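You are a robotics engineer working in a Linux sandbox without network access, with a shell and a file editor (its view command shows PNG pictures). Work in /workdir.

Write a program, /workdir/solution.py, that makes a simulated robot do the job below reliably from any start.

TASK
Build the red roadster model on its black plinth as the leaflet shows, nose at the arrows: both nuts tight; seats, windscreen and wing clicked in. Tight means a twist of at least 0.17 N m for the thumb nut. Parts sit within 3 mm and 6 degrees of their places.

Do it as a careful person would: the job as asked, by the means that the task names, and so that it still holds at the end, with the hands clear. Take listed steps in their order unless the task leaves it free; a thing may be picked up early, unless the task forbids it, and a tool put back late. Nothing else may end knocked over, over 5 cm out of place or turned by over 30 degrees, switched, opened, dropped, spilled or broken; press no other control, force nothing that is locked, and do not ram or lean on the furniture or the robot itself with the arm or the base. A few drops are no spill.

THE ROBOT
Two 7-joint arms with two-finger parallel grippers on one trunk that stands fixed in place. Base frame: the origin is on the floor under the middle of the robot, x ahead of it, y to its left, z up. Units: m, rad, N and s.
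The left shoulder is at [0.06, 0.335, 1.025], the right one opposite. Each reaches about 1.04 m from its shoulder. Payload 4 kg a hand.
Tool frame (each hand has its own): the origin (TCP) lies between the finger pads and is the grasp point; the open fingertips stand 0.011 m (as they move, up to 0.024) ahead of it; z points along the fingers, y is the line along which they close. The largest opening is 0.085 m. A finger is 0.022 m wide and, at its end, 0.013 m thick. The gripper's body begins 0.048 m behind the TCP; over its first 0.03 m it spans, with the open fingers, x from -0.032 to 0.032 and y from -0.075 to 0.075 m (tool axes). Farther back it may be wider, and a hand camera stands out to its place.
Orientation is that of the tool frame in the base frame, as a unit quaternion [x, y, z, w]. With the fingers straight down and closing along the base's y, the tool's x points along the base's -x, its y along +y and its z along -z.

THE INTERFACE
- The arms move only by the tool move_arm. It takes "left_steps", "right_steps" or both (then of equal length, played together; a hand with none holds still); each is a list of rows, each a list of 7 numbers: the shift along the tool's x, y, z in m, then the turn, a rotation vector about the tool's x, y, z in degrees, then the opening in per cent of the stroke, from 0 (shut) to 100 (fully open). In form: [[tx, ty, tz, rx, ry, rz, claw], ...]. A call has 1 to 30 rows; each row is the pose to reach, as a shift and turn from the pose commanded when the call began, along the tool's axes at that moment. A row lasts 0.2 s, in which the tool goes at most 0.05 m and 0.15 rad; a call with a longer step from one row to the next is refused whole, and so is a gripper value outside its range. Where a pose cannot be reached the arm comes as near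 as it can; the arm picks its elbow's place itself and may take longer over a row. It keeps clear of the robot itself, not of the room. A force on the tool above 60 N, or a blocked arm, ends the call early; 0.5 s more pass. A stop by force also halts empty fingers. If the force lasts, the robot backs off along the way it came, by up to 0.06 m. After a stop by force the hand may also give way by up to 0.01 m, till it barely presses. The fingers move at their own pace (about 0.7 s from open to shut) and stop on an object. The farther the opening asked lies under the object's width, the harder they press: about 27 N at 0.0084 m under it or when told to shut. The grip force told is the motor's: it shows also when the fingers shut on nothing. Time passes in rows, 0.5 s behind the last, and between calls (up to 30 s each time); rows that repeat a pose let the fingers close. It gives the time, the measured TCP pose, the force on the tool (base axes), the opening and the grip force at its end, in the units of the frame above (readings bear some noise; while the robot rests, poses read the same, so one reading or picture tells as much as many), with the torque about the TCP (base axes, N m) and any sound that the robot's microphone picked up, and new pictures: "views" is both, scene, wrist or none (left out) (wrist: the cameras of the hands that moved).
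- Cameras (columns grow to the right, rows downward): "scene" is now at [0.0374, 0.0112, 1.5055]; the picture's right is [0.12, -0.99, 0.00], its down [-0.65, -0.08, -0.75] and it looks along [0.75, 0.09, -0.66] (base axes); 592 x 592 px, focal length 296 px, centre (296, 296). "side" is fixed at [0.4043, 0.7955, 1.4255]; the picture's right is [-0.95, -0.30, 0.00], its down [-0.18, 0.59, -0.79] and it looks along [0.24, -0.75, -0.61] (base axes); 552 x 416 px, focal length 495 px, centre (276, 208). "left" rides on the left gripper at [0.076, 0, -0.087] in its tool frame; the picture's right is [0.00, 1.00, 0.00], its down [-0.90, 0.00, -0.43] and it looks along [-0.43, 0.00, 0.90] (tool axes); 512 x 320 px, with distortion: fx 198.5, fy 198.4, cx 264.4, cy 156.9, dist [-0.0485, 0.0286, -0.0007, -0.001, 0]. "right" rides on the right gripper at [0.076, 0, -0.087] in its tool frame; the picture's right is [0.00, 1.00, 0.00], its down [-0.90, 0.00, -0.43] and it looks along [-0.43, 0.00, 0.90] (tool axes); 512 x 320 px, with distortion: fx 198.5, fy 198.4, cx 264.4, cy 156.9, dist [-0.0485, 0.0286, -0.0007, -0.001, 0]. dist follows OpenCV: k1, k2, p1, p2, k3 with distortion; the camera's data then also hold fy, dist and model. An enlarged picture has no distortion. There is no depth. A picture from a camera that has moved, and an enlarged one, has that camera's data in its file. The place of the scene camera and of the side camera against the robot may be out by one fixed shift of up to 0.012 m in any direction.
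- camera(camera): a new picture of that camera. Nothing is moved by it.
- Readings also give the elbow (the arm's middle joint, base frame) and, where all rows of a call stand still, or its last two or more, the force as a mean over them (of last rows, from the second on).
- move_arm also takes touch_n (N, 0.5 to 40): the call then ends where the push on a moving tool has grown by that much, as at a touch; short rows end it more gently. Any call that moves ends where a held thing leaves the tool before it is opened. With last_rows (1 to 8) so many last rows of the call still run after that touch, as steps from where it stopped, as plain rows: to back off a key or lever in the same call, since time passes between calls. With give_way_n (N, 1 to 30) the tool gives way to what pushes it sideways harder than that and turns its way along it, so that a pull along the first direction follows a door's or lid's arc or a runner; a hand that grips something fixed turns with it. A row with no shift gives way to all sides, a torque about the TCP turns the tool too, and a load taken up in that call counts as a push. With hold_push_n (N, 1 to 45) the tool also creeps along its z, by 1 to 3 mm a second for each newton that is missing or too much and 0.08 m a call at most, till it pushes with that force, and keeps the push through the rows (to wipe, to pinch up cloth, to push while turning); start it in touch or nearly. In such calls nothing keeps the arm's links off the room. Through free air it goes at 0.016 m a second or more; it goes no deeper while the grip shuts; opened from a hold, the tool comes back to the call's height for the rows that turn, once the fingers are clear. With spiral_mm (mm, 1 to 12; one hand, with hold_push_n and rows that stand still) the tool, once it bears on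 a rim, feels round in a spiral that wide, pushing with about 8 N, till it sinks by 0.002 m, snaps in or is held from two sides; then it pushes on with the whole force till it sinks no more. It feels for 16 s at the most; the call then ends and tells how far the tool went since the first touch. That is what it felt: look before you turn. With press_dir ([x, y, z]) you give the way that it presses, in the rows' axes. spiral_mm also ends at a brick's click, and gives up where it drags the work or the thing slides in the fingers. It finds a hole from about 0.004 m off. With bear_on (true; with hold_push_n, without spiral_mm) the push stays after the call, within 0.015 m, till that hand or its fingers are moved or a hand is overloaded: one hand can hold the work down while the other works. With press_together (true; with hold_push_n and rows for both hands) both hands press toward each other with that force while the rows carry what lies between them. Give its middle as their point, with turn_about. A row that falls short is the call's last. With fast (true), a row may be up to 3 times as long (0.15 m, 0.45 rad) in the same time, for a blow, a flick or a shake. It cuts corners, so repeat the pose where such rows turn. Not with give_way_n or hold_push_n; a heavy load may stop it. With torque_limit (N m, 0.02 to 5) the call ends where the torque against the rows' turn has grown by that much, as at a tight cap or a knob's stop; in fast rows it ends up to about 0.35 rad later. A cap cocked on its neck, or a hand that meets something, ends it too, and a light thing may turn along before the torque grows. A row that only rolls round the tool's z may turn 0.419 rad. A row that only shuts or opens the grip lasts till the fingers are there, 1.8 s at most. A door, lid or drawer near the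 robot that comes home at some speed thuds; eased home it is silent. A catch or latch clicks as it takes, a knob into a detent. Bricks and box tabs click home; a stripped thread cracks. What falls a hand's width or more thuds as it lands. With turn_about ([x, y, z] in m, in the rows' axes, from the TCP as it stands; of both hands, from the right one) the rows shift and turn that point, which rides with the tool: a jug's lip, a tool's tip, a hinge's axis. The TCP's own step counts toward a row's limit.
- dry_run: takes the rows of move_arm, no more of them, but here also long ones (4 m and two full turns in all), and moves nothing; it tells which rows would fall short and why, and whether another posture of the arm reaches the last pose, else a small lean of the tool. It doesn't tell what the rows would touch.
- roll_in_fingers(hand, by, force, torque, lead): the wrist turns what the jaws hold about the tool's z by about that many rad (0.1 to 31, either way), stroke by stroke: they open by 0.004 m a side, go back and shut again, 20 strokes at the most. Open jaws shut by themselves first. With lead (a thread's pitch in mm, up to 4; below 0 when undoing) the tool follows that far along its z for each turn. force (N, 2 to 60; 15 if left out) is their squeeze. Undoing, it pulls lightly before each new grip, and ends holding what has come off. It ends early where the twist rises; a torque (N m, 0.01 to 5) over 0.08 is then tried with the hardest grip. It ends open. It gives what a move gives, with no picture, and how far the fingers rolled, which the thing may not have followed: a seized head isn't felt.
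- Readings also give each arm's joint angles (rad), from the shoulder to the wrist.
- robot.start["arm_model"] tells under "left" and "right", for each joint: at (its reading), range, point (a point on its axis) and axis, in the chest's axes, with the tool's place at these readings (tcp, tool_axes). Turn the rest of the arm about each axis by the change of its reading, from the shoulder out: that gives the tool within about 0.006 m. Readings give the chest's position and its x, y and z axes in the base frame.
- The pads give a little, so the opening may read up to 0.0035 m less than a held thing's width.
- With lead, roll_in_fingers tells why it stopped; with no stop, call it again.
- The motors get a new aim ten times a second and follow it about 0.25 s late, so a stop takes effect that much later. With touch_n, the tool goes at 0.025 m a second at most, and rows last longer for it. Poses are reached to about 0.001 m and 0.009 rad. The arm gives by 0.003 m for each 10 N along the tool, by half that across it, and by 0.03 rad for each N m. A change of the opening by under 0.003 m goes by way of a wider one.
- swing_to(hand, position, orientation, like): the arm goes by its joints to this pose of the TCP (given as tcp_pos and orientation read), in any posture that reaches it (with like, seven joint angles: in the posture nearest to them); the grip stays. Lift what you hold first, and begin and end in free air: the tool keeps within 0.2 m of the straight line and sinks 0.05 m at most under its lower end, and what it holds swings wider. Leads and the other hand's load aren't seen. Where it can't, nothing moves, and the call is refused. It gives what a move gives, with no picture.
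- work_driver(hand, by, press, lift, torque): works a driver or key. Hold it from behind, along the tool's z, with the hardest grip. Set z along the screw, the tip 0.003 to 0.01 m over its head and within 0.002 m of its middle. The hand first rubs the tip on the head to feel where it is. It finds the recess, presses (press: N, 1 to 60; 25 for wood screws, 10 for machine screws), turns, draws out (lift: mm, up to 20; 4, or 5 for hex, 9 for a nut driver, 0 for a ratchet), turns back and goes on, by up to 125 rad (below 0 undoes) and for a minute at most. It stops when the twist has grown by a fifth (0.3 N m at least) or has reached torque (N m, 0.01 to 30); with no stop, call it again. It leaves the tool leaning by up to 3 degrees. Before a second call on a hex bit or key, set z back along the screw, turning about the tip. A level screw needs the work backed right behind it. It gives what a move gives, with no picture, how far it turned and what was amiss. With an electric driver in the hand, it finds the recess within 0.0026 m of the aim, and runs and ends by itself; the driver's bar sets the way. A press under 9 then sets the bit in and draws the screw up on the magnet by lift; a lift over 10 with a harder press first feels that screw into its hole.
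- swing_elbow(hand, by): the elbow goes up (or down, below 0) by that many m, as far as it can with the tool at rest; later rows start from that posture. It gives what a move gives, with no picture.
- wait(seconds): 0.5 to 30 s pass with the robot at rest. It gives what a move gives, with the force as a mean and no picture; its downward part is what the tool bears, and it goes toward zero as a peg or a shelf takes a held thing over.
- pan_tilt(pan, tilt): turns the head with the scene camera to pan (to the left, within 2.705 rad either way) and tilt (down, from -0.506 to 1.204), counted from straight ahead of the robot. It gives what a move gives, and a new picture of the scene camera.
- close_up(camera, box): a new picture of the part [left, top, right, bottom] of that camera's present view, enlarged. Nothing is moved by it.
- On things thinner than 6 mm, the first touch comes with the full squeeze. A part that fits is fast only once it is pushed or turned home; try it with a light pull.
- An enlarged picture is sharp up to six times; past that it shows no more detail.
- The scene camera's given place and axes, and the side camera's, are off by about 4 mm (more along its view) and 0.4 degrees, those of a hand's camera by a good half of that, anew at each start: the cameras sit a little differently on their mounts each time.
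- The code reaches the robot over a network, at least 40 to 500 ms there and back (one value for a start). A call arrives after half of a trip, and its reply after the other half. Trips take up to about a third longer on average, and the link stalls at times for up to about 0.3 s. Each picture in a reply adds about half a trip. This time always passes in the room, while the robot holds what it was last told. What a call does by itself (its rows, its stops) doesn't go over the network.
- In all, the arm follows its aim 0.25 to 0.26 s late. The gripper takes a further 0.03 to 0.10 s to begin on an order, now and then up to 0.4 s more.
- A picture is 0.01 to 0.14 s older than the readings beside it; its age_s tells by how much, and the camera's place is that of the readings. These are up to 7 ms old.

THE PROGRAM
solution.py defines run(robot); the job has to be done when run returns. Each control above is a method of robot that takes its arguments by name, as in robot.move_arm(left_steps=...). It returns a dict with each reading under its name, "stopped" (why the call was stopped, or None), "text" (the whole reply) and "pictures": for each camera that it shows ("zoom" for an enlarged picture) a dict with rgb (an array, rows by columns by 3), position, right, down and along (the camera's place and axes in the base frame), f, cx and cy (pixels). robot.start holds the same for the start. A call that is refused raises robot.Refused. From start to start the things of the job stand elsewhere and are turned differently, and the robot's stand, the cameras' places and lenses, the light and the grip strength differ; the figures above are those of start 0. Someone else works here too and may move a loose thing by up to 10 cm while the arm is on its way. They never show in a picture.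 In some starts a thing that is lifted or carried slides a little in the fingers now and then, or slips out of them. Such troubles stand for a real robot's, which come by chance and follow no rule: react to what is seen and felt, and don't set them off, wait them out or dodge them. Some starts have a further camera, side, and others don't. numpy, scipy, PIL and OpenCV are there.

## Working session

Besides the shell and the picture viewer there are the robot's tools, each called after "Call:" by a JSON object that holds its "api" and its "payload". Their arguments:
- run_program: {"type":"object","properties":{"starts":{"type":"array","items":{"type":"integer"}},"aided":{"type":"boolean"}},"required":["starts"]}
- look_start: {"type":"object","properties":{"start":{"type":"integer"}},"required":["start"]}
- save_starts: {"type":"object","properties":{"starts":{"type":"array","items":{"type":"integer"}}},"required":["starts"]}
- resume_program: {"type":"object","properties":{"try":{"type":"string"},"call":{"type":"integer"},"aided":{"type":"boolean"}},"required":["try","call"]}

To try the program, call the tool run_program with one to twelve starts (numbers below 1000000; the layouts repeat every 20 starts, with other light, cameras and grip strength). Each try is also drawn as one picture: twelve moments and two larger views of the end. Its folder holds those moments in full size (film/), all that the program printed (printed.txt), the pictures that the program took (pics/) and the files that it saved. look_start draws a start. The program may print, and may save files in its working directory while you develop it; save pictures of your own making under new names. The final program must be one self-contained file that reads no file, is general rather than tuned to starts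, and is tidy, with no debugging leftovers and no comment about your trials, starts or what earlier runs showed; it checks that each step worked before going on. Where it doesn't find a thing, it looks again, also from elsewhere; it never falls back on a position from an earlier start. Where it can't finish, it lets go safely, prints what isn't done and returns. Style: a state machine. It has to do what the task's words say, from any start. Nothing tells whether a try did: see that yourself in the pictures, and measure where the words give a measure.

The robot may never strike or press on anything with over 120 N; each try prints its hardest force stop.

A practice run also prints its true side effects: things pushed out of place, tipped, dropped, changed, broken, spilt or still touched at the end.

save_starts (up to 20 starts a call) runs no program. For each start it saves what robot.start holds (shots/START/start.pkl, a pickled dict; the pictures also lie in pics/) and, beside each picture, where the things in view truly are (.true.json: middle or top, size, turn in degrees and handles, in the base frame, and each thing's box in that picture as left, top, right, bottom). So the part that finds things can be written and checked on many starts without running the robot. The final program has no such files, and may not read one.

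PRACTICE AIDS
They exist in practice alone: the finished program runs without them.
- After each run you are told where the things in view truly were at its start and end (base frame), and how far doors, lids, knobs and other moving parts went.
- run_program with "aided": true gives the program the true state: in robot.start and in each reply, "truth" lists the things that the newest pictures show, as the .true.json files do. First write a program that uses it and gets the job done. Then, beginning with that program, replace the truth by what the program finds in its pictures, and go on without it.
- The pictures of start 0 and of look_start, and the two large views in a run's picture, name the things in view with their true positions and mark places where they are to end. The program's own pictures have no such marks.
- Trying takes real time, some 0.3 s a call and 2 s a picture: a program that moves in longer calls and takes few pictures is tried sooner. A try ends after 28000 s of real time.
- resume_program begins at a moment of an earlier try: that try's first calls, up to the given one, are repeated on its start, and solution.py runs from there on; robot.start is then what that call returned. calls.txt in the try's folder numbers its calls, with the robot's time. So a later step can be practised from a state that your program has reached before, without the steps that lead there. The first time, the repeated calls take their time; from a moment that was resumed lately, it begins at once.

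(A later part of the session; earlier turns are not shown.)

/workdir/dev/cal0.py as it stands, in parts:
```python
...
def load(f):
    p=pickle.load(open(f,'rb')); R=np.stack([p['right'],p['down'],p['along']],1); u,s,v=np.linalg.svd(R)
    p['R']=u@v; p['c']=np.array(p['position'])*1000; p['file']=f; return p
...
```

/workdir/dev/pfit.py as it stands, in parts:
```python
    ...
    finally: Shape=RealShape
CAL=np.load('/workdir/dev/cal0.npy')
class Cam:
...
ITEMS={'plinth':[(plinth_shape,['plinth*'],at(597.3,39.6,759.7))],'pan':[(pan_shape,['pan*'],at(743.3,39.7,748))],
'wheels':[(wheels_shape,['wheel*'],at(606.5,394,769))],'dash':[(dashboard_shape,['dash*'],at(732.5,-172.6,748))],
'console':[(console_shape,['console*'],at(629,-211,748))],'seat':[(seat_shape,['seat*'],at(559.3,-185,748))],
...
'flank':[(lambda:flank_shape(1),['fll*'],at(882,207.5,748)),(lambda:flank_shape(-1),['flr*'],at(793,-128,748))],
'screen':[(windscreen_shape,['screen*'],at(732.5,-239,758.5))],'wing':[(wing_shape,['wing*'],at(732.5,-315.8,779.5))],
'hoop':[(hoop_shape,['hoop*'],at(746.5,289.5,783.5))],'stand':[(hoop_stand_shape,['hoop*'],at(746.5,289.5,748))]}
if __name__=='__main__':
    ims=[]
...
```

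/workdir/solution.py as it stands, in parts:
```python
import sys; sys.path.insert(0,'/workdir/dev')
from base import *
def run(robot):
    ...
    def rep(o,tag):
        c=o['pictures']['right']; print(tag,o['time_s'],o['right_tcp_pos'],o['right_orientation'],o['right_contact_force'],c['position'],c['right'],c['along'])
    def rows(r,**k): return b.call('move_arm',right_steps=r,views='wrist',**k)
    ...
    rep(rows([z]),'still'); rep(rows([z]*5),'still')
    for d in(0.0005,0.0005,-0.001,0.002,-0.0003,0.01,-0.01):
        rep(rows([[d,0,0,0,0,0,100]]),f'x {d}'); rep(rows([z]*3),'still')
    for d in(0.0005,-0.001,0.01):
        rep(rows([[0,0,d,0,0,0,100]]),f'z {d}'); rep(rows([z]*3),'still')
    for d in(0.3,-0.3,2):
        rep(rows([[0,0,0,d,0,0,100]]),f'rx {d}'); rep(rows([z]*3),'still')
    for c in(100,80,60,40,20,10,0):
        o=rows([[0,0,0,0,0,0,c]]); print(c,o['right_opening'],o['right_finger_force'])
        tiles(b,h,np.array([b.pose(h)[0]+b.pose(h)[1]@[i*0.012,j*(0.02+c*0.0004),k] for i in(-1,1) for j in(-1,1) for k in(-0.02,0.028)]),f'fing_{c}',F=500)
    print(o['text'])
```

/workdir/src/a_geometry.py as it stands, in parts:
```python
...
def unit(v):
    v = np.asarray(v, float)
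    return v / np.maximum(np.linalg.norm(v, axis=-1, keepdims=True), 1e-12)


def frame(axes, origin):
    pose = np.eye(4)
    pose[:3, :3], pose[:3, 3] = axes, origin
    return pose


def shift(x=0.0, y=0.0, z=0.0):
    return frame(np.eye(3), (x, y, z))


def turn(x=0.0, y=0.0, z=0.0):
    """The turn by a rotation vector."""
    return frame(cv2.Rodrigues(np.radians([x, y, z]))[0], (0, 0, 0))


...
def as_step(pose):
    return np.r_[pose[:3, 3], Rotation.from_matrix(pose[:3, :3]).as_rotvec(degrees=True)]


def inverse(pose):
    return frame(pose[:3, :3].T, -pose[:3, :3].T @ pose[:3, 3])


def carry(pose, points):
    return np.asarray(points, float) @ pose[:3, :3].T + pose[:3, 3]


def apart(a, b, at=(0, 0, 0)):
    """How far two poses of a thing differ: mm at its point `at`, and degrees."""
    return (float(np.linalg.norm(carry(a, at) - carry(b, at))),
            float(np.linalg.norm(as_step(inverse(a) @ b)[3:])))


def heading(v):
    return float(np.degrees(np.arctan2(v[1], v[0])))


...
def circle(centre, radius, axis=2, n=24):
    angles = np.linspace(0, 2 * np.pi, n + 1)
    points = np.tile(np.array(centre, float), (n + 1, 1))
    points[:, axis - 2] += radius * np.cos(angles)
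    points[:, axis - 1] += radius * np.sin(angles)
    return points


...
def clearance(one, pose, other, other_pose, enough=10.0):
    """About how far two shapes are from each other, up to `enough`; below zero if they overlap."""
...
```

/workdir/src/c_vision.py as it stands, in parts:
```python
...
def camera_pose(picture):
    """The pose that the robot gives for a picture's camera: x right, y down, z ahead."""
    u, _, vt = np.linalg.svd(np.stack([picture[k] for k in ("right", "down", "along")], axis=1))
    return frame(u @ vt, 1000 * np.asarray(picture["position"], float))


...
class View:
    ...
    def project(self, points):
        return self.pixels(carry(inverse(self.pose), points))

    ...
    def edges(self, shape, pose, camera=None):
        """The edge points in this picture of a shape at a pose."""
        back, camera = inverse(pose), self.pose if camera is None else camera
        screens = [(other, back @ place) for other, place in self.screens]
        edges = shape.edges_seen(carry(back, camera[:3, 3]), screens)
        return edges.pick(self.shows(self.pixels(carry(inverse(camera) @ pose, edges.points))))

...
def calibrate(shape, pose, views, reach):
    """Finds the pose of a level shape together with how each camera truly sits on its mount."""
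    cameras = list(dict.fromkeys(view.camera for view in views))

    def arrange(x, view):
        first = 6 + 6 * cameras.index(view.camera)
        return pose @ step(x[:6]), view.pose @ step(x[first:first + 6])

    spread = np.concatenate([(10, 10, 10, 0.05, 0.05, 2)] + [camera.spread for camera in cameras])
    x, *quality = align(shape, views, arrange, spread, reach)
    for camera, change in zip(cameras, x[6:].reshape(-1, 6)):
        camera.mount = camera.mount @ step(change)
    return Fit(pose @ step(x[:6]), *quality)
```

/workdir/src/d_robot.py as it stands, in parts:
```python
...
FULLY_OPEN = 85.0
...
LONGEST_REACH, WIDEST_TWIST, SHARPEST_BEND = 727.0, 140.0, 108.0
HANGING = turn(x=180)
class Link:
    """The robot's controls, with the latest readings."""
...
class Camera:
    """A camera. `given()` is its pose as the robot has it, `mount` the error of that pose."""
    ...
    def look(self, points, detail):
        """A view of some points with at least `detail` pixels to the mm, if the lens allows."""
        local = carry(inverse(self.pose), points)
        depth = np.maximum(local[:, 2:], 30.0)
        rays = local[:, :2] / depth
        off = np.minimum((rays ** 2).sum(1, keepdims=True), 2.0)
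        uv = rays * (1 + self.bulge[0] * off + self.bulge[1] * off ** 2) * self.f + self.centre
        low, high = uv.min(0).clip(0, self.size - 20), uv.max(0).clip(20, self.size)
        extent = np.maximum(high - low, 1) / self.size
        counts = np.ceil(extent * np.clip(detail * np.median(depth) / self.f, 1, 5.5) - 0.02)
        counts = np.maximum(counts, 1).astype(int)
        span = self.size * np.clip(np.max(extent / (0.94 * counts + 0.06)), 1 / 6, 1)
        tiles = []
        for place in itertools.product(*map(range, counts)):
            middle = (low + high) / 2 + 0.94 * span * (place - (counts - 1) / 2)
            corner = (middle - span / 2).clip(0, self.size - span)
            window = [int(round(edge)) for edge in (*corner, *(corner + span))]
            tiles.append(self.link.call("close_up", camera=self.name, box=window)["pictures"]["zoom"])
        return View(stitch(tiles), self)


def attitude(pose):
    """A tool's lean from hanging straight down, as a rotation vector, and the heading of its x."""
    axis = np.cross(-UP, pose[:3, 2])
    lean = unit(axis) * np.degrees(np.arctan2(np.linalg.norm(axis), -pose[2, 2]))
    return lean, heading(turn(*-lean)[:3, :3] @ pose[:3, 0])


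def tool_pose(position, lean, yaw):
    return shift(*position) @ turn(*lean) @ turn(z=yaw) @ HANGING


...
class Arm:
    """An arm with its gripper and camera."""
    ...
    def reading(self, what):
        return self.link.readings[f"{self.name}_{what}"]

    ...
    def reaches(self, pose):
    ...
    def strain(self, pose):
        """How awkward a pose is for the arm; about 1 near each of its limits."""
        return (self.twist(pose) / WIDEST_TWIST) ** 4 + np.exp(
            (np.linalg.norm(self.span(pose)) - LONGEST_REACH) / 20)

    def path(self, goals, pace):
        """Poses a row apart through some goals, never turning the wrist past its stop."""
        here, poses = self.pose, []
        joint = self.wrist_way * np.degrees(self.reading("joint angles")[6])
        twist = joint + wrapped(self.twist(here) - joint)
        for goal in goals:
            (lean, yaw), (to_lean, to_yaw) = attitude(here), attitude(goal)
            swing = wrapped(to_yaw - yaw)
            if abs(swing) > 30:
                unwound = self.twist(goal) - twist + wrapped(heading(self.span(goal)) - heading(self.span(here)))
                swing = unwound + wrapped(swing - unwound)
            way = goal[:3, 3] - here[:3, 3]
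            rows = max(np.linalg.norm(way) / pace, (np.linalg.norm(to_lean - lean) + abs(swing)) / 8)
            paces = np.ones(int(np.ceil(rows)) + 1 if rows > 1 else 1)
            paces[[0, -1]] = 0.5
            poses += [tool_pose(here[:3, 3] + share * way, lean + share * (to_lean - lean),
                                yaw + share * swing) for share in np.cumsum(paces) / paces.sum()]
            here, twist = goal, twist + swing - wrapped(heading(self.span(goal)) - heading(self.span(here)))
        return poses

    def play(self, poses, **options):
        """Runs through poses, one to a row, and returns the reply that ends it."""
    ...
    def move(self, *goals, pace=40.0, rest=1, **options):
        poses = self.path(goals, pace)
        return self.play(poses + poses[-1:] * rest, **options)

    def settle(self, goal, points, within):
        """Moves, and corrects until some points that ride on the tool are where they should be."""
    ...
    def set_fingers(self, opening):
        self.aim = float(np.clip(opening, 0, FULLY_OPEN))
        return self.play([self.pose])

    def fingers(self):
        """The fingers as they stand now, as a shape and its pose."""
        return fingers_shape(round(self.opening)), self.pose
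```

```bash
cd /workdir; python3 - <<'E'
p='src/c_vision.py'; s=open(p).read()
s=s.replace("(10, 10, 10, 0.05, 0.05, 2)","(10, 10, 10, 0.001, 0.001, 2)")
open(p,'w').write(s)
p='src/d_robot.py'; s=open(p).read()
s=s.replace('''    def path(self, goals, pace):''','''    def within_reach(self, pose):
        """The pose itself, or one drawn level towards the shoulder if it lies too far."""
        span = self.span(pose)
        excess = np.linalg.norm(span[:2]) - np.sqrt((LONGEST_REACH + 1) ** 2 - span[2] ** 2)
        return shift(*(-max(excess, 0) * unit(span[:2]))) @ pose

    def path(self, goals, pace):''').replace('''        return poses

    def play''','''        return [self.within_reach(pose) for pose in poses]

    def play''')
open(p,'w').write(s)
E
cat > src/e_kit.py <<'E'


@dataclass
class Grip:
    """Where the fingers' ends meet on a part, the way they close and come, and its width there."""
    at: tuple
    closing: tuple
    width: float
    approach: tuple = (0, 0, -1)
    cants: tuple = (0,)


@dataclass(eq=False)
class Kind:
    """rest: the height of its origin over the board; turns: how many headings look alike."""
    name: str
    shape: Shape
    grips: list = field(default_factory=list)
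    rest: float = 0.0
    turns: int = 1
    stand: Shape = None


@dataclass(eq=False)
class Part:
    """seat: its pose on its host; depth: how far above that it first meets the car."""
    name: str
    kind: Kind
    host: "Part" = None
    seat: np.ndarray = None
    depth: float = 0.0
    fastening: str = None
    pose: np.ndarray = None
    placed: bool = False

    @property
    def shape(self):
        return self.kind.shape

    @property
    def target(self):
        return self.host.pose @ self.seat


def roadster():
    """The plinth, and the parts in the order of the leaflet."""
    along, across, slope = (1, 0, 0), (0, 1, 0), np.radians(40)
    wheels = Kind("wheel set", wheels_shape(), [Grip((0, y, 5), across, 15) for y in (54.4, -54.4)], 21.9, 2)
    seat = Kind("seat", seat_shape(), [Grip((-10, 0, 25), across, 28.7)])
    nut = Kind("thumb nut", nut_shape(), [Grip((0, 0, 1.5), across, 24.1)], turns=16)
    flanks = {side: Kind(name, flank_shape(side),
                         [Grip((x, side * 51.5, 17), across, 11.3, cants=(0, 4, 7, 9, 11, 13, 15, 18)) for x in (-4, 0, -8)])
              for side, name in ((1, "left flank"), (-1, "right flank"))}
    plinth = Part("plinth", Kind("plinth", plinth_shape(), rest=11.6), placed=True)
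    pan = Part("floor pan", Kind("floor pan", pan_shape(), [Grip((49, 0, 7), across, 43.5)]),
               plinth, shift(0.35, 0, 6.1), 65)
    dashboard = Part("dashboard", Kind("dashboard", dashboard_shape(), [Grip((0, -3, 28), along, 13.8)]),
                     pan, shift(26.6, 0, 4), 8.4)
    console = Part("centre console", Kind("centre console", console_shape(), [Grip((-3, 0, 8), across, 11.7)]),
                   pan, shift(-7.7, 0, 4), 7)
    bonnet = Part("bonnet", Kind("bonnet", bonnet_shape(), [Grip((-10, 0, 4), across, 55.8)]),
                  pan, shift(92.5, 0, 24.9), 40)
    deck = Part("rear deck", Kind("rear deck", deck_shape(), [Grip((8, 0, 5), across, 55.9)]),
                pan, shift(-93.8, 0, 24.9), 40)
    windscreen = Kind("windscreen", windscreen_shape(),
                      [Grip((-5.6, 0, 9), (np.cos(slope), 0, np.sin(slope)), 2.5, (np.sin(slope), 0, -np.cos(slope)))],
                      10.1, stand=windscreen_stand_shape())
    wing = Kind("wing", wing_shape(), [Grip((0, 0, -11), along, 21.7)], 29.8, 2, wing_stand_shape())
    hoop = Kind("roll hoop", hoop_shape(), [Grip((0, y, -14), along, 4.2) for y in (17, -17)], 36.5, 2, hoop_stand_shape())
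    return plinth, [
        pan,
        Part("front wheel set", wheels, pan, shift(91.4, 0, 15.9), 20),
        Part("rear wheel set", wheels, pan, shift(-88.1, 0, 15.9), 20),
        dashboard,
        console,
        Part("left seat", seat, pan, shift(-17.3, 24, 4), 6, "click"),
        Part("right seat", seat, pan, shift(-17.3, -24, 4), 6, "click"),
        bonnet,
        deck,
        Part("front nut", nut, plinth, shift(66.9, 0, 60.7), 10.5, "screw"),
        Part("rear nut", nut, plinth, shift(-66.9, 0, 60.7), 10.5, "screw"),
        Part("left flank", flanks[1], pan, shift(-1, 0, 4), 9.3),
        Part("right flank", flanks[-1], pan, shift(-1, 0, 4), 9.3),
        Part("windscreen", windscreen, dashboard, shift(0, 0, 42.9), 10, "click"),
        Part("wing", wing, deck, shift(-33.3, 0, 44), 11, "click"),
        Part("roll hoop", hoop, deck, shift(46.5, 0, 48), 12),
    ]
E
cat > src/f_work.py <<'E'


# ---------------------------------------------------------------------------------------------
# The workplace
# ---------------------------------------------------------------------------------------------

STAND_OFF = 45.0


@dataclass
class Grasp:
    """hold: the part's pose in the tool frame; pick: the tool's pose as the fingers close."""
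    arm: Arm
    hold: np.ndarray
    pick: np.ndarray
    width: float
    opening: float
    cost: float


class Workplace:
    """What is known of the things on the board, and the moves and looks among them."""

    def __init__(self, robot):
        self.link = Link(robot)
        self.arms = [Arm(self.link, name) for name in ("left", "right")]
        self.head_pose = camera_pose(robot.start["pictures"]["scene"])
        self.head = Camera(self.link, "scene", lambda: self.head_pose, (6.0, 0.4))
        self.plinth, self.parts = roadster()
        self.stands = {}

    @property
    def board(self):
        """The height of the board."""
        return self.plinth.pose[2, 3] - self.plinth.kind.rest

    def things(self, *but):
        """The shapes and poses of all known things, but for some parts."""
        known = [(part.shape, part.pose) for part in (self.plinth, *self.parts)
                 if part.pose is not None and part not in but]
        return known + [(kind.stand, pose) for kind, pose in self.stands.items()]

    def room(self, tool, opening, things):
        """How far a hand at some pose is from the board and from some things."""
        least = np.inf
        for shape, margin in ((fingers_shape(round(opening)), 0), (palm_shape(), 4)):
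            gaps = [clearance(shape, tool, *thing) for thing in things]
            least = min(least, min([carry(tool, shape.hull)[:, 2].min() - self.board, *gaps]) - margin)
        return least

    def grasps(self, part, goal):
        """The ways to hold a part that an arm reaches both where it lies and at a goal."""
        for rank, grip in enumerate(part.kind.grips):
            closing, approach = np.array(grip.closing, float), np.array(grip.approach, float)
            square = frame(np.c_[np.cross(closing, approach), closing, approach], grip.at)
            for flip, roll in itertools.product((0, 180), (0, 5, -5, 10, -10, 15, -15, 20, -20, 26, -26)):
                back = fingertip(grip.width) + 11 * np.tan(np.radians(abs(roll)))
                tool = square @ turn(z=flip) @ turn(y=roll) @ shift(z=-back)
                for arm, cant in itertools.product(self.arms, {*grip.cants, *(-c for c in grip.cants)}):
                    pivot = square @ shift(z=-12)
                    pick = part.pose @ pivot @ turn(x=cant) @ inverse(pivot) @ tool
                    if arm.reaches(pick) and arm.reaches(goal @ tool):
                        cost = (0.2 * rank + abs(roll) / 25 + abs(cant) / 5
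                                + arm.strain(pick) + 2 * arm.strain(goal @ tool))
                        opening = min(grip.width + 9 + 0.45 * abs(cant), FULLY_OPEN)
                        yield Grasp(arm, inverse(tool), pick, grip.width, opening, cost)

    def choose_grasp(self, part, goal):
        """The easiest grasp that leaves the hand room, both where the part lies and at a goal."""
        things = self.things(part)
        for grasp in sorted(self.grasps(part, goal), key=lambda grasp: grasp.cost):
            stations = ((goal @ inverse(grasp.hold), grasp.width + 6), (grasp.pick, grasp.opening))
            if all(self.room(tool @ shift(z=-back), opening, things) > 0.3
                   for back in (0, 15, 30) for tool, opening in stations):
                return grasp
        return None

    def travel(self, arm, goal, load=None):
        """Goes up, across above everything, and down to a goal; load is (part, hold)."""
        points = [fingers_shape(round(arm.opening)).hull, palm_shape().hull]
        things = self.things()
        if load:
            points.append(carry(load[1], load[0].shape.hull))
            things = self.things(load[0])
        points = np.vstack(points)
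        ceiling = max(carry(pose, shape.hull)[:, 2].max() for shape, pose in things) + 12
        level = ceiling - min((points @ pose[2, :3]).min() for pose in arm.path([goal], 40))
        above = [shift(z=max(level - pose[2, 3], 0)) @ pose for pose in (arm.pose, goal)]
        return arm.move(*above, goal, pace=25 if load else 40)

    def park(self, arm):
        """Takes an arm to the side, out of the way of the other and of the head's view."""
        goal = tool_pose(arm.shoulder + (400, arm.side * 130, 0), (0, 0, 0), -arm.side * 80)
        if apart(arm.pose, goal)[0] > 20:
            arm.move(shift(z=max(950 - arm.pose[2, 3], 0)) @ arm.pose, goal)

    def take_over(self, arm):
        """Clears the way for an arm."""
        for other in self.arms:
            if other is not arm:
                self.park(other)

    def look(self, arm, shape, pose, margin, detail=2.6):
        """A view from a hand of where a shape is expected."""
        return arm.camera.look(carry(pose, shape.bounds + margin * np.sign(shape.bounds - shape.centre)), detail)

    def aim_camera(self, arm, point, twist, tilt, distance):
        """The tool's pose from which its camera looks at a point, tilted from the vertical."""
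        yaw = heading(point - arm.shoulder) + twist
        for tilt in np.arange(tilt, -60, -4):
            pose = shift(*point) @ turn(z=yaw) @ turn(y=tilt) @ shift(z=distance) @ turn(y=-14) @ HANGING
            pose = pose @ shift(*-arm.eye[:3, 3])
            if arm.reaches(pose):
                break
        return pose

    def calibrate_hands(self):
        """Looks at the plinth from several sides with each hand; returns the fit of all views."""
        views, shape = [], self.plinth.shape
        for arm in self.arms:
            self.take_over(arm)
            ends = carry(self.plinth.pose, [(45, 0, 0), (-45, 0, 0)])
            point = min(ends, key=lambda end: np.linalg.norm(end - arm.shoulder))
            for number, (twist, tilt) in enumerate(((-100, 32), (-30, -15), (40, 8), (110, 32))):
                self.travel(arm, self.aim_camera(arm, point, arm.side * twist, tilt, 255))
                views.append(self.look(arm, shape, self.plinth.pose, 12 if views else 30, 1.7))
                views[-1].screens = [arm.fingers()]
                if len(views) == 1:
                    pose = self.plinth.pose
                    self.plinth.pose = fit_around(shape, views, pose, (5, 5, 5, 0.001, 0.001, 2), pose,
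                                                  (26, 26, 16, 0, 0, 2)).pose
                else:
                    self.plinth.pose = calibrate(shape, self.plinth.pose, views, 7 if number < 2 else 4).pose
        fit = calibrate(shape, self.plinth.pose, views, 2)
        self.plinth.pose = fit.pose
        return fit

    def measure(self, arm, part, leeway, tilt=0.4):
        """Fits a part that lies within some mm of where it is expected."""
        view = self.look(arm, part.shape, part.pose, leeway + 4)
        view.screens = [arm.fingers(), *self.things(part)]
        pivot = shift(*carry(part.pose, part.shape.centre))
        swing = 0 if part.kind.turns > 2 else min(np.degrees(2 * leeway / part.shape.size.max()), 20)
        return fit_around(part.shape, [view], part.pose, (3, 3, 0.4, tilt, tilt, max(swing, 0.01)), pivot,
                          (leeway, leeway, 0, 0, 0, swing))

    def measure_hold(self, arm, part, hold, width, view=None):
        """Fits a part in the fingers; the fit's pose counts in the tool frame."""
        tool = arm.pose
        view = view or self.look(arm, part.shape, tool @ hold, 8)
        view.screens = [arm.fingers()]
        pivot = tool @ shift(z=fingertip(width) - 8)
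        fit = fit_around(part.shape, [view], tool @ hold, (2, 0.5, 1, 0.7, 2, 0.7), pivot, (8, 0, 6, 0, 9, 0))
        fit.pose = inverse(tool) @ fit.pose
        return fit
E
cat > dev/build.py <<'E'
"""python3 dev/build.py [tail files...]: concatenates src/* (and dev tails) into solution.py"""
import sys,glob,re
def source():
    s=''
    for f in sorted(glob.glob('/workdir/src/[a-z]_*')):
        t=open(f).read()
        if f.endswith('.tpl'): t=t.replace('$','')
        s+=t
    return s
if __name__=='__main__':
    s=source()
    for f in sys.argv[1:]: s+='\n\n'+open('/workdir/dev/'+f).read()
    compile(s,'solution.py','exec'); open('/workdir/solution.py','w').write(s); print(len(s.splitlines()),'lines')
E
cat > dev/log.py <<'E'
# ---- development only: logging
import pickle, time, sys, os
np.set_printoptions(precision=2, suppress=True, linewidth=200)
DEV = dict(n=0, calls=0, tag='')
def overlay(view, shape, pose, name):
    im = np.ascontiguousarray(np.clip(view.rgb, 0, 255).astype(np.uint8))
    e = view.edges(shape, pose); uv = view.project(carry(pose, e.points))
    for p, r in zip(uv, e.rim):
        cv2.circle(im, tuple(int(round(a * 16)) for a in p), 8, (0, 255, 0) if r else (0, 200, 255), -1, cv2.LINE_AA, 4)
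    cv2.imwrite(name + '.jpg', im[..., ::-1])
def dump_view(view, name, **extra):
    pickle.dump(dict(png=cv2.imencode('.png', np.clip(view.rgb, 0, 255).astype(np.uint8))[1], given=view.given, mount=view.camera.mount,
                     camera=view.camera.name, f=view.f, centre=view.centre, **extra), open(name + '.pkl', 'wb'))
_call = Link.call
def _logged(self, control, **k):
    r = _call(self, control, **k); DEV['calls'] += 1
    if control not in ('close_up', 'camera'):
        side = k.get('hand') or ('left' if 'left_steps' in k else 'right')
        odd = [l for l in r['text'].splitlines() if not l.startswith(('left_', 'right_', 'chest', 'head', 'time_s', 'left joints', 'right joints'))]
        opts = {a: b for a, b in k.items() if not a.endswith('_steps')}
        if r['stopped'] or odd or opts or DEV.get('all'):
            print('    #%d %.0fs %s %s %s' % (DEV['calls'], r.get('time_s', 0), control, side, opts), 'tcp', 1000 * np.array(r[side + '_tcp_pos']), 'F', r[side + '_contact_force'],
                  'M', r[side + '_moment'], 'open', r[side + '_opening'], r[side + '_finger_force'], 'STOP:%s' % r['stopped'] if r['stopped'] else '', odd)
    return r
Link.call = _logged
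_around = fit_around
def fit_around(shape, views, pose, spread, pivot, leeway):
    t = time.time(); f = _around(shape, views, pose, spread, pivot, leeway); DEV['n'] += 1
    name = 'f%03d_%s' % (DEV['n'], DEV['tag'].replace(' ', '_'))
    overlay(views[-1], shape, f.pose, name)
    names = {id(v): k for k, v in DEV.get('shapes', {}).items()}
    dump_view(views[-1], name, pose=f.pose, prior=pose, pivot=pivot, spread=spread, leeway=leeway, shape=names.get(id(shape)),
              screens=[(names.get(id(s), 2 * np.abs(s.solids[0].points[:, 1]).min()), p) for s, p in views[-1].screens])
    print('  %s #%d score %.2f n %d moved' % (name, DEV['calls'], f.score, f.count), as_step(inverse(pivot) @ f.pose @ inverse(pose) @ pivot), 'doubt', f.doubt, views[-1].rgb.shape[:2], '%.1fs' % (time.time() - t))
    return f
def register(w):
    DEV['shapes'] = {p.kind.name: p.shape for p in (w.plinth, *w.parts)}
    DEV['shapes'].update({p.kind.name + ' stand': p.kind.stand for p in w.parts if p.kind.stand})
def at(x, y, z): return shift(x, y, z) @ turn(z=90)
KNOWN = {'floor pan': at(743.4, 39.7, 748), 'front wheel set': at(606.5, 393.3, 769.8), 'rear wheel set': at(766.5, 393.3, 769.8), 'dashboard': at(732.9, -172.65, 748),
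         'centre console': at(629, -210.7, 748), 'left seat': at(559, -185.4, 748), 'right seat': at(559, -253.4, 748), 'bonnet': at(563.5, 292.66, 748),
         'rear deck': at(656.65, 288.8, 748), 'front nut': at(618, -320.8, 748), 'rear nut': at(556, -320.8, 748), 'left flank': at(882.55, 208.5, 748),
         'right flank': at(792.1, -127.5, 748), 'windscreen': at(732.9, -238, 758.1), 'wing': at(733, -315.65, 777.8), 'roll hoop': at(746.3, 289.5, 784.5)}
def known_layout(w):
    w.plinth.pose = at(597.47, 39.34, 759.55)
    for p in w.parts:
        p.pose = KNOWN[p.name].copy()
        if p.kind.stand: w.stands[p.kind] = shift(z=748 - p.pose[2, 3]) @ p.pose
E
cat > /tmp/s.py <<'E'
import sys; sys.path.insert(0,'/workdir/dev')
import build; exec(build.source()); exec(open('/workdir/dev/log.py').read())
class R: start=pickle.load(open('/workdir/shots/0/start.pkl','rb'))
t=time.time(); w=Workplace(R()); known_layout(w); print(time.time()-t)
for p in w.parts:
    t=time.time(); g=w.choose_grasp(p,p.target)
    if g is None: print(p.name,'NONE')
    else:
        pl=p.target@inverse(g.hold); a=g.arm
        print(p.name.ljust(16),a.name,'cost %.2f'%g.cost,'pick lean',attitude(g.pick)[0],'yaw %.0f tw %.0f reach %.0f'%(attitude(g.pick)[1],a.twist(g.pick),np.linalg.norm(a.span(g.pick))),'place tw %.0f reach %.0f'%(a.twist(pl),np.linalg.norm(a.span(pl))),'room %.1f %.1f'%(w.room(g.pick,g.opening,w.things(p)),w.room(pl,g.width+6,w.things(p))),'%.1fs'%(time.time()-t))
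    p.pose=p.target
for a in w.arms:
    for tw,ti in ((-100, 32), (-30, -15), (40, 8), (110, 32)):
        q=w.aim_camera(a,carry(w.plinth.pose,(45*a.side,0,0)),a.side*tw,ti,255); print(q[:3,3],attitude(q),a.twist(q),a.reaches(q))
E
python3 /tmp/s.py
```

```text
0.9107222557067871
floor pan        left cost 1.08 pick lean [-10.   0.   0.] yaw -90 tw -75 reach 712 place tw -71 reach 575 room 6.0 6.0 0.2s
front wheel set  left cost 0.33 pick lean [ 0. -0.  0.] yaw -90 tw -97 reach 503 place tw -67 reach 534 room 6.0 4.6 0.3s
rear wheel set   left cost 0.30 pick lean [ 0. -0.  0.] yaw -90 tw -95 reach 661 place tw -52 reach 625 room 6.0 4.4 0.2s
dashboard        right cost 0.35 pick lean [ 0. -5.  0.] yaw 0 tw -14 reach 674 place tw -38 reach 660 room 6.0 4.7 0.2s
centre console   right cost 0.21 pick lean [ 0. -0.  0.] yaw 90 tw 78 reach 588 place tw 56 reach 657 room 6.0 2.1 0.2s
left seat        right cost 0.15 pick lean [ 0. -0.  0.] yaw 90 tw 74 reach 527 place tw 56 reach 630 room 6.0 4.6 0.2s
right seat       right cost 0.29 pick lean [ 0. -0.  0.] yaw 90 tw 82 reach 513 place tw 58 reach 670 room 6.0 3.6 0.2s
bonnet           left cost 0.25 pick lean [ 0. -0.  0.] yaw -90 tw -84 reach 510 place tw -68 reach 587 room 6.0 4.1 0.2s
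rear deck        left cost 0.29 pick lean [ 0. -0.  0.] yaw -90 tw -86 reach 601 place tw -55 reach 667 room 6.0 4.2 0.2s
front nut        right cost 0.76 pick lean [ 5.  0. -0.] yaw 90 tw 92 reach 564 place tw 53 reach 691 room 2.2 2.6 0.2s
rear nut         right cost 0.25 pick lean [ 0. -0.  0.] yaw 90 tw 88 reach 502 place tw 60 reach 635 room 2.2 2.2 0.2s
left flank       left cost 3.29 pick lean [ -0. -11.   0.] yaw -90 tw -80 reach 725 place tw -58 reach 580 room 6.0 3.3 0.7s
right flank      right cost 4.65 pick lean [  5.06 -14.96   0.  ] yaw 91 tw 77 reach 727 place tw 60 reach 689 room 6.0 2.2 0.4s
windscreen       right cost 0.13 pick lean [40. -0.  0.] yaw 0 tw 10 reach 687 place tw -19 reach 572 room 1.7 4.2 0.1s
wing             right cost 0.10 pick lean [ 0. -0.  0.] yaw 0 tw -2 reach 680 place tw -25 reach 608 room 6.0 4.6 0.1s
roll hoop        left cost 1.06 pick lean [  0. -26.   0.] yaw 0 tw 5 reach 526 place tw 43 reach 517 room 6.0 1.9 0.4s
[575.96  54.53 916.39] (array([ 14.74, -10.33,   0.  ]), -125.02627985393384) -87.12872210474055 True
[545.68 157.51 893.4 ] (array([-23.76, -16.62,   0.  ]), -55.02627985393383) -47.19460545883001 True
[568.41  76.05 917.78] (array([ 1.55, -5.8 ,  0.  ]), 14.973720146066157) 44.25185407409214 True
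[601.19 120.91 916.39] (array([-17.93,   1.58,   0.  ]), 84.97372014606616) 97.21221712135537 True
[574.09  21.97 916.9 ] (array([-13.51, -11.89,   0.  ]), 131.34902046060083) 87.9758939868126 True
[554.74 -85.32 893.32] (array([ 25.45, -13.9 ,   0.  ]), 61.34902046060083) 45.892354887077914 True
[566.77  -1.7  918.01] (array([-0.9 , -5.93,  0.  ]), -8.650979539399161) -43.93722421497981 True
[603.9  -41.27 916.9 ] (array([17.65,  3.54, -0.  ]), -78.65097953939916) -98.09684354789053 True
```

```bash
cd /workdir; cat > dev/under.py <<'E'
def run(robot):
    w = Workplace(robot); register(w); known_layout(w)
    for a in w.arms: w.park(a)
    print([a.reading('joint angles') for a in w.arms])
    v = w.head.look(carry(w.plinth.pose, box(-410, 410, -280, 100, -12, 50, 0).points), 1.5); dump_view(v, 'scene'); cv2.imwrite('scene.jpg', v.rgb[..., ::-1])
    w.plinth.pose = shift(9, -12, 6) @ w.plinth.pose
    f = w.calibrate_hands(); print('calibrated', f.score, as_step(f.pose), [as_step(a.camera.mount) for a in w.arms])
    for p in w.parts:
        if p.name in ('front wheel set', 'right seat', 'front nut'): continue
        DEV['tag'] = p.name; print('==', p.name)
        goal = p.pose if 'flank' not in p.name else w.plinth.pose
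        g = w.choose_grasp(p, goal); arm = g.arm; w.take_over(arm); arm.aim = 85
        w.travel(arm, g.pick @ shift(z=-STAND_OFF))
        p.pose = w.measure(arm, p, 6, 3 if p.name == 'windscreen' else 0.4).pose
        g = w.choose_grasp(p, goal)
        if g.arm is not arm: print('other arm'); continue
        arm.aim = g.opening; arm.move(g.pick @ shift(z=-25), rest=2)
        DEV['all'] = True
        arm.move(g.pick, pace=5, touch_n=6); print('   miss', as_step(inverse(g.pick) @ arm.pose))
        p.pose = w.measure(arm, p, 2, 3 if p.name == 'windscreen' else 0.4).pose
        before = inverse(arm.pose) @ p.pose
        arm.set_fingers(0)
        arm.move(shift(z=25) @ arm.pose, pace=5, rest=3)
        DEV['all'] = False
        print('   before vs plan', as_step(before @ inverse(g.hold)), 'width', g.width, arm.opening)
        hold = w.measure_hold(arm, p, g.hold, g.width).pose
        other = w.arms[arm.name == 'left']; s = arm.side
        arm.move(shift(z=1000 - arm.pose[2, 3]) @ arm.pose, pace=25)
        up = 0 if p.name not in ('floor pan',) else 0
        look = tool_pose((560, -s * 75, 1020), (s * 90, 0, 0), s * 90)
        base = tool_pose((560, s * 45, 1060), (-s * 90, 0, 0), -s * 90)
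        if p.name == 'floor pan': look = shift(0, -s * 30, -30) @ look
        pivot = shift(560, s * 20, 1060)
        for k, tr in enumerate((turn(), turn(z=s * 35), turn(x=s * 40))):
            arm.move(pivot @ tr @ inverse(pivot) @ base, pace=25, rest=3)
            if k == 0: other.aim = 85; other.move(look, rest=3)
            v = w.look(other, p.shape, arm.pose @ hold, 6, 4.0 if p.shape.size.max() < 200 else 2.5); name = 'u_%s_%d' % (p.name.replace(' ', '_'), k)
            v.screens = [other.fingers(), arm.fingers()]
            dump_view(v, name, tool=arm.pose, hold=hold, opening=arm.opening, other=other.pose); overlay(v, p.shape, arm.pose @ hold, name)
        w.park(other)
        if 'flank' not in p.name: goal = p.pose
        else: goal = w.plinth.pose
        w.travel(arm, shift(z=18) @ goal @ inverse(hold), (p, hold))
        hold = w.measure_hold(arm, p, hold, g.width).pose
        DEV['all'] = True
        arm.settle(shift(z=14) @ goal @ inverse(hold), carry(hold, p.shape.bounds), 0.4)
        t0 = arm.pose; r = arm.play([shift(z=-z) @ t0 for z in np.arange(1, 18.)], touch_n=3)
        print('   down: left', as_step(inverse(goal) @ arm.pose @ hold))
        p.pose = arm.pose @ hold
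        arm.set_fingers(g.width + 8); DEV['all'] = False
        arm.move(arm.pose @ shift(z=-STAND_OFF), pace=15); arm.set_fingers(85)
        p.pose = w.measure(arm, p, 4, 3 if p.name == 'windscreen' else 0.4).pose
        print('   joints', arm.reading('joint angles'))
E
python3 dev/build.py log.py under.py
```

```text
1271 lines
```

Call:
{"api": "run_program", "payload": {"starts": [0]}}

```text
start 0: the program ran to its end; ended at 812 s after 487 calls; force stops 0; side effects: none; picture: runs/006_start0/film.png
truly, at the start (base frame, m): model floor pan middle [0.743, 0.04, 0.764], turned -90.0 degrees; model wheel set middle [0.606, 0.394, 0.77], turned -90.0 degrees; model wheel set middle [0.766, 0.394, 0.77], turned -90.0 degrees; model centre console middle [0.629, -0.21, 0.761], turned -90.0 degrees; model dashboard middle [0.733, -0.176, 0.769], turned -90.0 degrees; model bonnet middle [0.563, 0.29, 0.763], turned -90.0 degrees; model rear deck middle [0.656, 0.29, 0.763], turned -90.0 degrees; left model flank middle [0.836, 0.208, 0.773], turned -90.0 degrees; right model flank middle [0.838, -0.128, 0.773], turned -90.0 degrees; model roll hoop middle [0.746, 0.29, 0.768], turned -90.0 degrees; model seat middle [0.559, -0.185, 0.774], turned -90.0 degrees; model seat middle [0.559, -0.253, 0.774], turned -90.0 degrees; thumb nut middle [0.556, -0.32, 0.753], turned -90.0 degrees; thumb nut middle [0.618, -0.32, 0.753], turned -90.0 degrees; model windscreen middle [0.733, -0.246, 0.766], turned -90.0 degrees; model rear wing middle [0.733, -0.315, 0.765], turned -90.0 degrees
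truly, at the end (base frame, m): model floor pan middle [0.742, 0.04, 0.764], turned -90.0 degrees; model wheel set middle [0.606, 0.394, 0.77], turned -90.0 degrees; model wheel set middle [0.765, 0.394, 0.77], turned -90.0 degrees; model centre console middle [0.63, -0.21, 0.761], turned -89.0 degrees; model dashboard middle [0.735, -0.175, 0.769], turned -90.0 degrees; model bonnet middle [0.565, 0.291, 0.763], turned -90.0 degrees; model rear deck middle [0.656, 0.289, 0.763], turned -90.0 degrees; left model flank middle [0.552, 0.039, 0.785], turned -90.0 degrees; right model flank middle [0.642, 0.038, 0.785], turned -91.0 degrees; model roll hoop middle [0.764, 0.3, 0.757], turned 33.0 degrees; model seat middle [0.557, -0.185, 0.774], turned -90.0 degrees; model seat middle [0.559, -0.252, 0.774], turned -90.0 degrees; thumb nut middle [0.556, -0.322, 0.753], turned -90.0 degrees; thumb nut middle [0.618, -0.32, 0.753], turned -90.0 degrees; model windscreen middle [0.733, -0.246, 0.766], turned -90.0 degrees; model rear wing middle [0.733, -0.315, 0.765], turned -90.0 degrees
0.47 n 224 moved [ 1.98  0.04 -0.04  0.02  0.06  0.08] doubt [0.2  0.13 0.39 0.4  0.38 0.2 ] (320, 512) 0.3s
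   joints [0.188, 1.094, 0.541, 0.744, -0.48, 1.393, 0.162]
== roll hoop
  f062_roll_hoop #461 score 0.78 n 127 moved [ 4.72  0.35 -0.03 -0.03 -0.   -1.21] doubt [2.06 0.12 0.4  0.34 0.4  0.26] (320, 512) 0.5s
    #463 768s move_arm left {'touch_n': 6} tcp [733.4 289.8 795.2] F [-0.5, 0.4, 0.3] M [0.0, 0.02, -0.01] open 0.0131 0.0  []
   miss [-0.61  0.43 -0.33 -0.2  -0.12 -0.06]
  f063_roll_hoop #464 score 0.73 n 156 moved [ 0.28 -0.22  0.03 -0.05 -0.01 -0.3 ] doubt [1.51 0.1  0.4  0.31 0.4  0.22] (320, 512) 0.3s
    #465 770s move_arm left {} tcp [733.5 289.9 795.5] F [-0.4, 0.2, 0.0] M [0.01, -0.03, 0.01] open 0.0046 24.4  []
    #466 772s move_arm left {} tcp [733.5 290.2 819.6] F [0.3, -0.2, 0.4] M [-0.04, 0.02, -0.01] open 0.0046 24.7  []
   before vs plan [ 0.9  -0.33  0.3   0.15  0.12  0.36] width 4.2 4.6
  f064_roll_hoop #467 score 0.80 n 127 moved [ -9.03   0.13  -6.05   0.48 -10.14  -0.43] doubt [0.71 0.1  0.95 0.35 1.8  0.23] (320, 512) 0.3s
  f065_roll_hoop #478 score 0.76 n 98 moved [-0.21  0.13  0.08  0.46 -0.3   0.3 ] doubt [0.75 0.1  0.96 0.47 1.87 0.27] (320, 512) 0.3s
    #479 804s move_arm left {} tcp [741.7 291.1 806.8] F [0.2, -0.7, 4.1] M [-0.06, 0.01, -0.01] open 0.0046 24.7  []
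    #480 805s move_arm left {} tcp [741.9 290.7 806.7] F [-3.1, -1.1, 8.0] M [-0.01, 0.18, -0.05] open 0.0046 24.2  []
    #481 806s move_arm left {} tcp [742.4 291.1 806.8] F [-1.4, 0.0, 8.3] M [0.01, 0.1, -0.04] open 0.0046 25.1  []
    #482 807s move_arm left {} tcp [742.6 290.8 806.7] F [-2.5, 0.8, 11.1] M [0.07, 0.05, -0.02] open 0.0046 24.6  []
    #483 808s move_arm left {'touch_n': 3} tcp [742.7 290.8 806.9] F [-0.4, 0.4, 1.4] M [0.02, 0.0, 0.03] open 0.0046 24.4 STOP:stopped in row 4 (left hand): the force on the tool changed by as much as was asked; the commanded pose now lies on the row's line, as far along as the tool got ["stopped in row 4 (left hand): the force on the tool changed by as much as was asked; the commanded pose now lies on the row's line, as far along as the tool got"]
   down: left [ 0.45 -1.24 16.59 -0.36 -0.05 -0.17]
    #484 809s move_arm left {} tcp [742.9 290.7 805.8] F [0.7, 0.1, 0.8] M [0.02, 0.02, 0.0] open 0.0121 0.0  []
  f066_roll_hoop #487 score 0.47 n 133 moved [ 3.82  3.65 -0.04  0.16  0.01  1.14] doubt [0.41 0.11 0.4  0.36 0.4  0.3 ] (320, 512) 0.4s
   joints [0.295, 0.946, 0.56, 1.107, -0.555, 1.033, 0.302]
```

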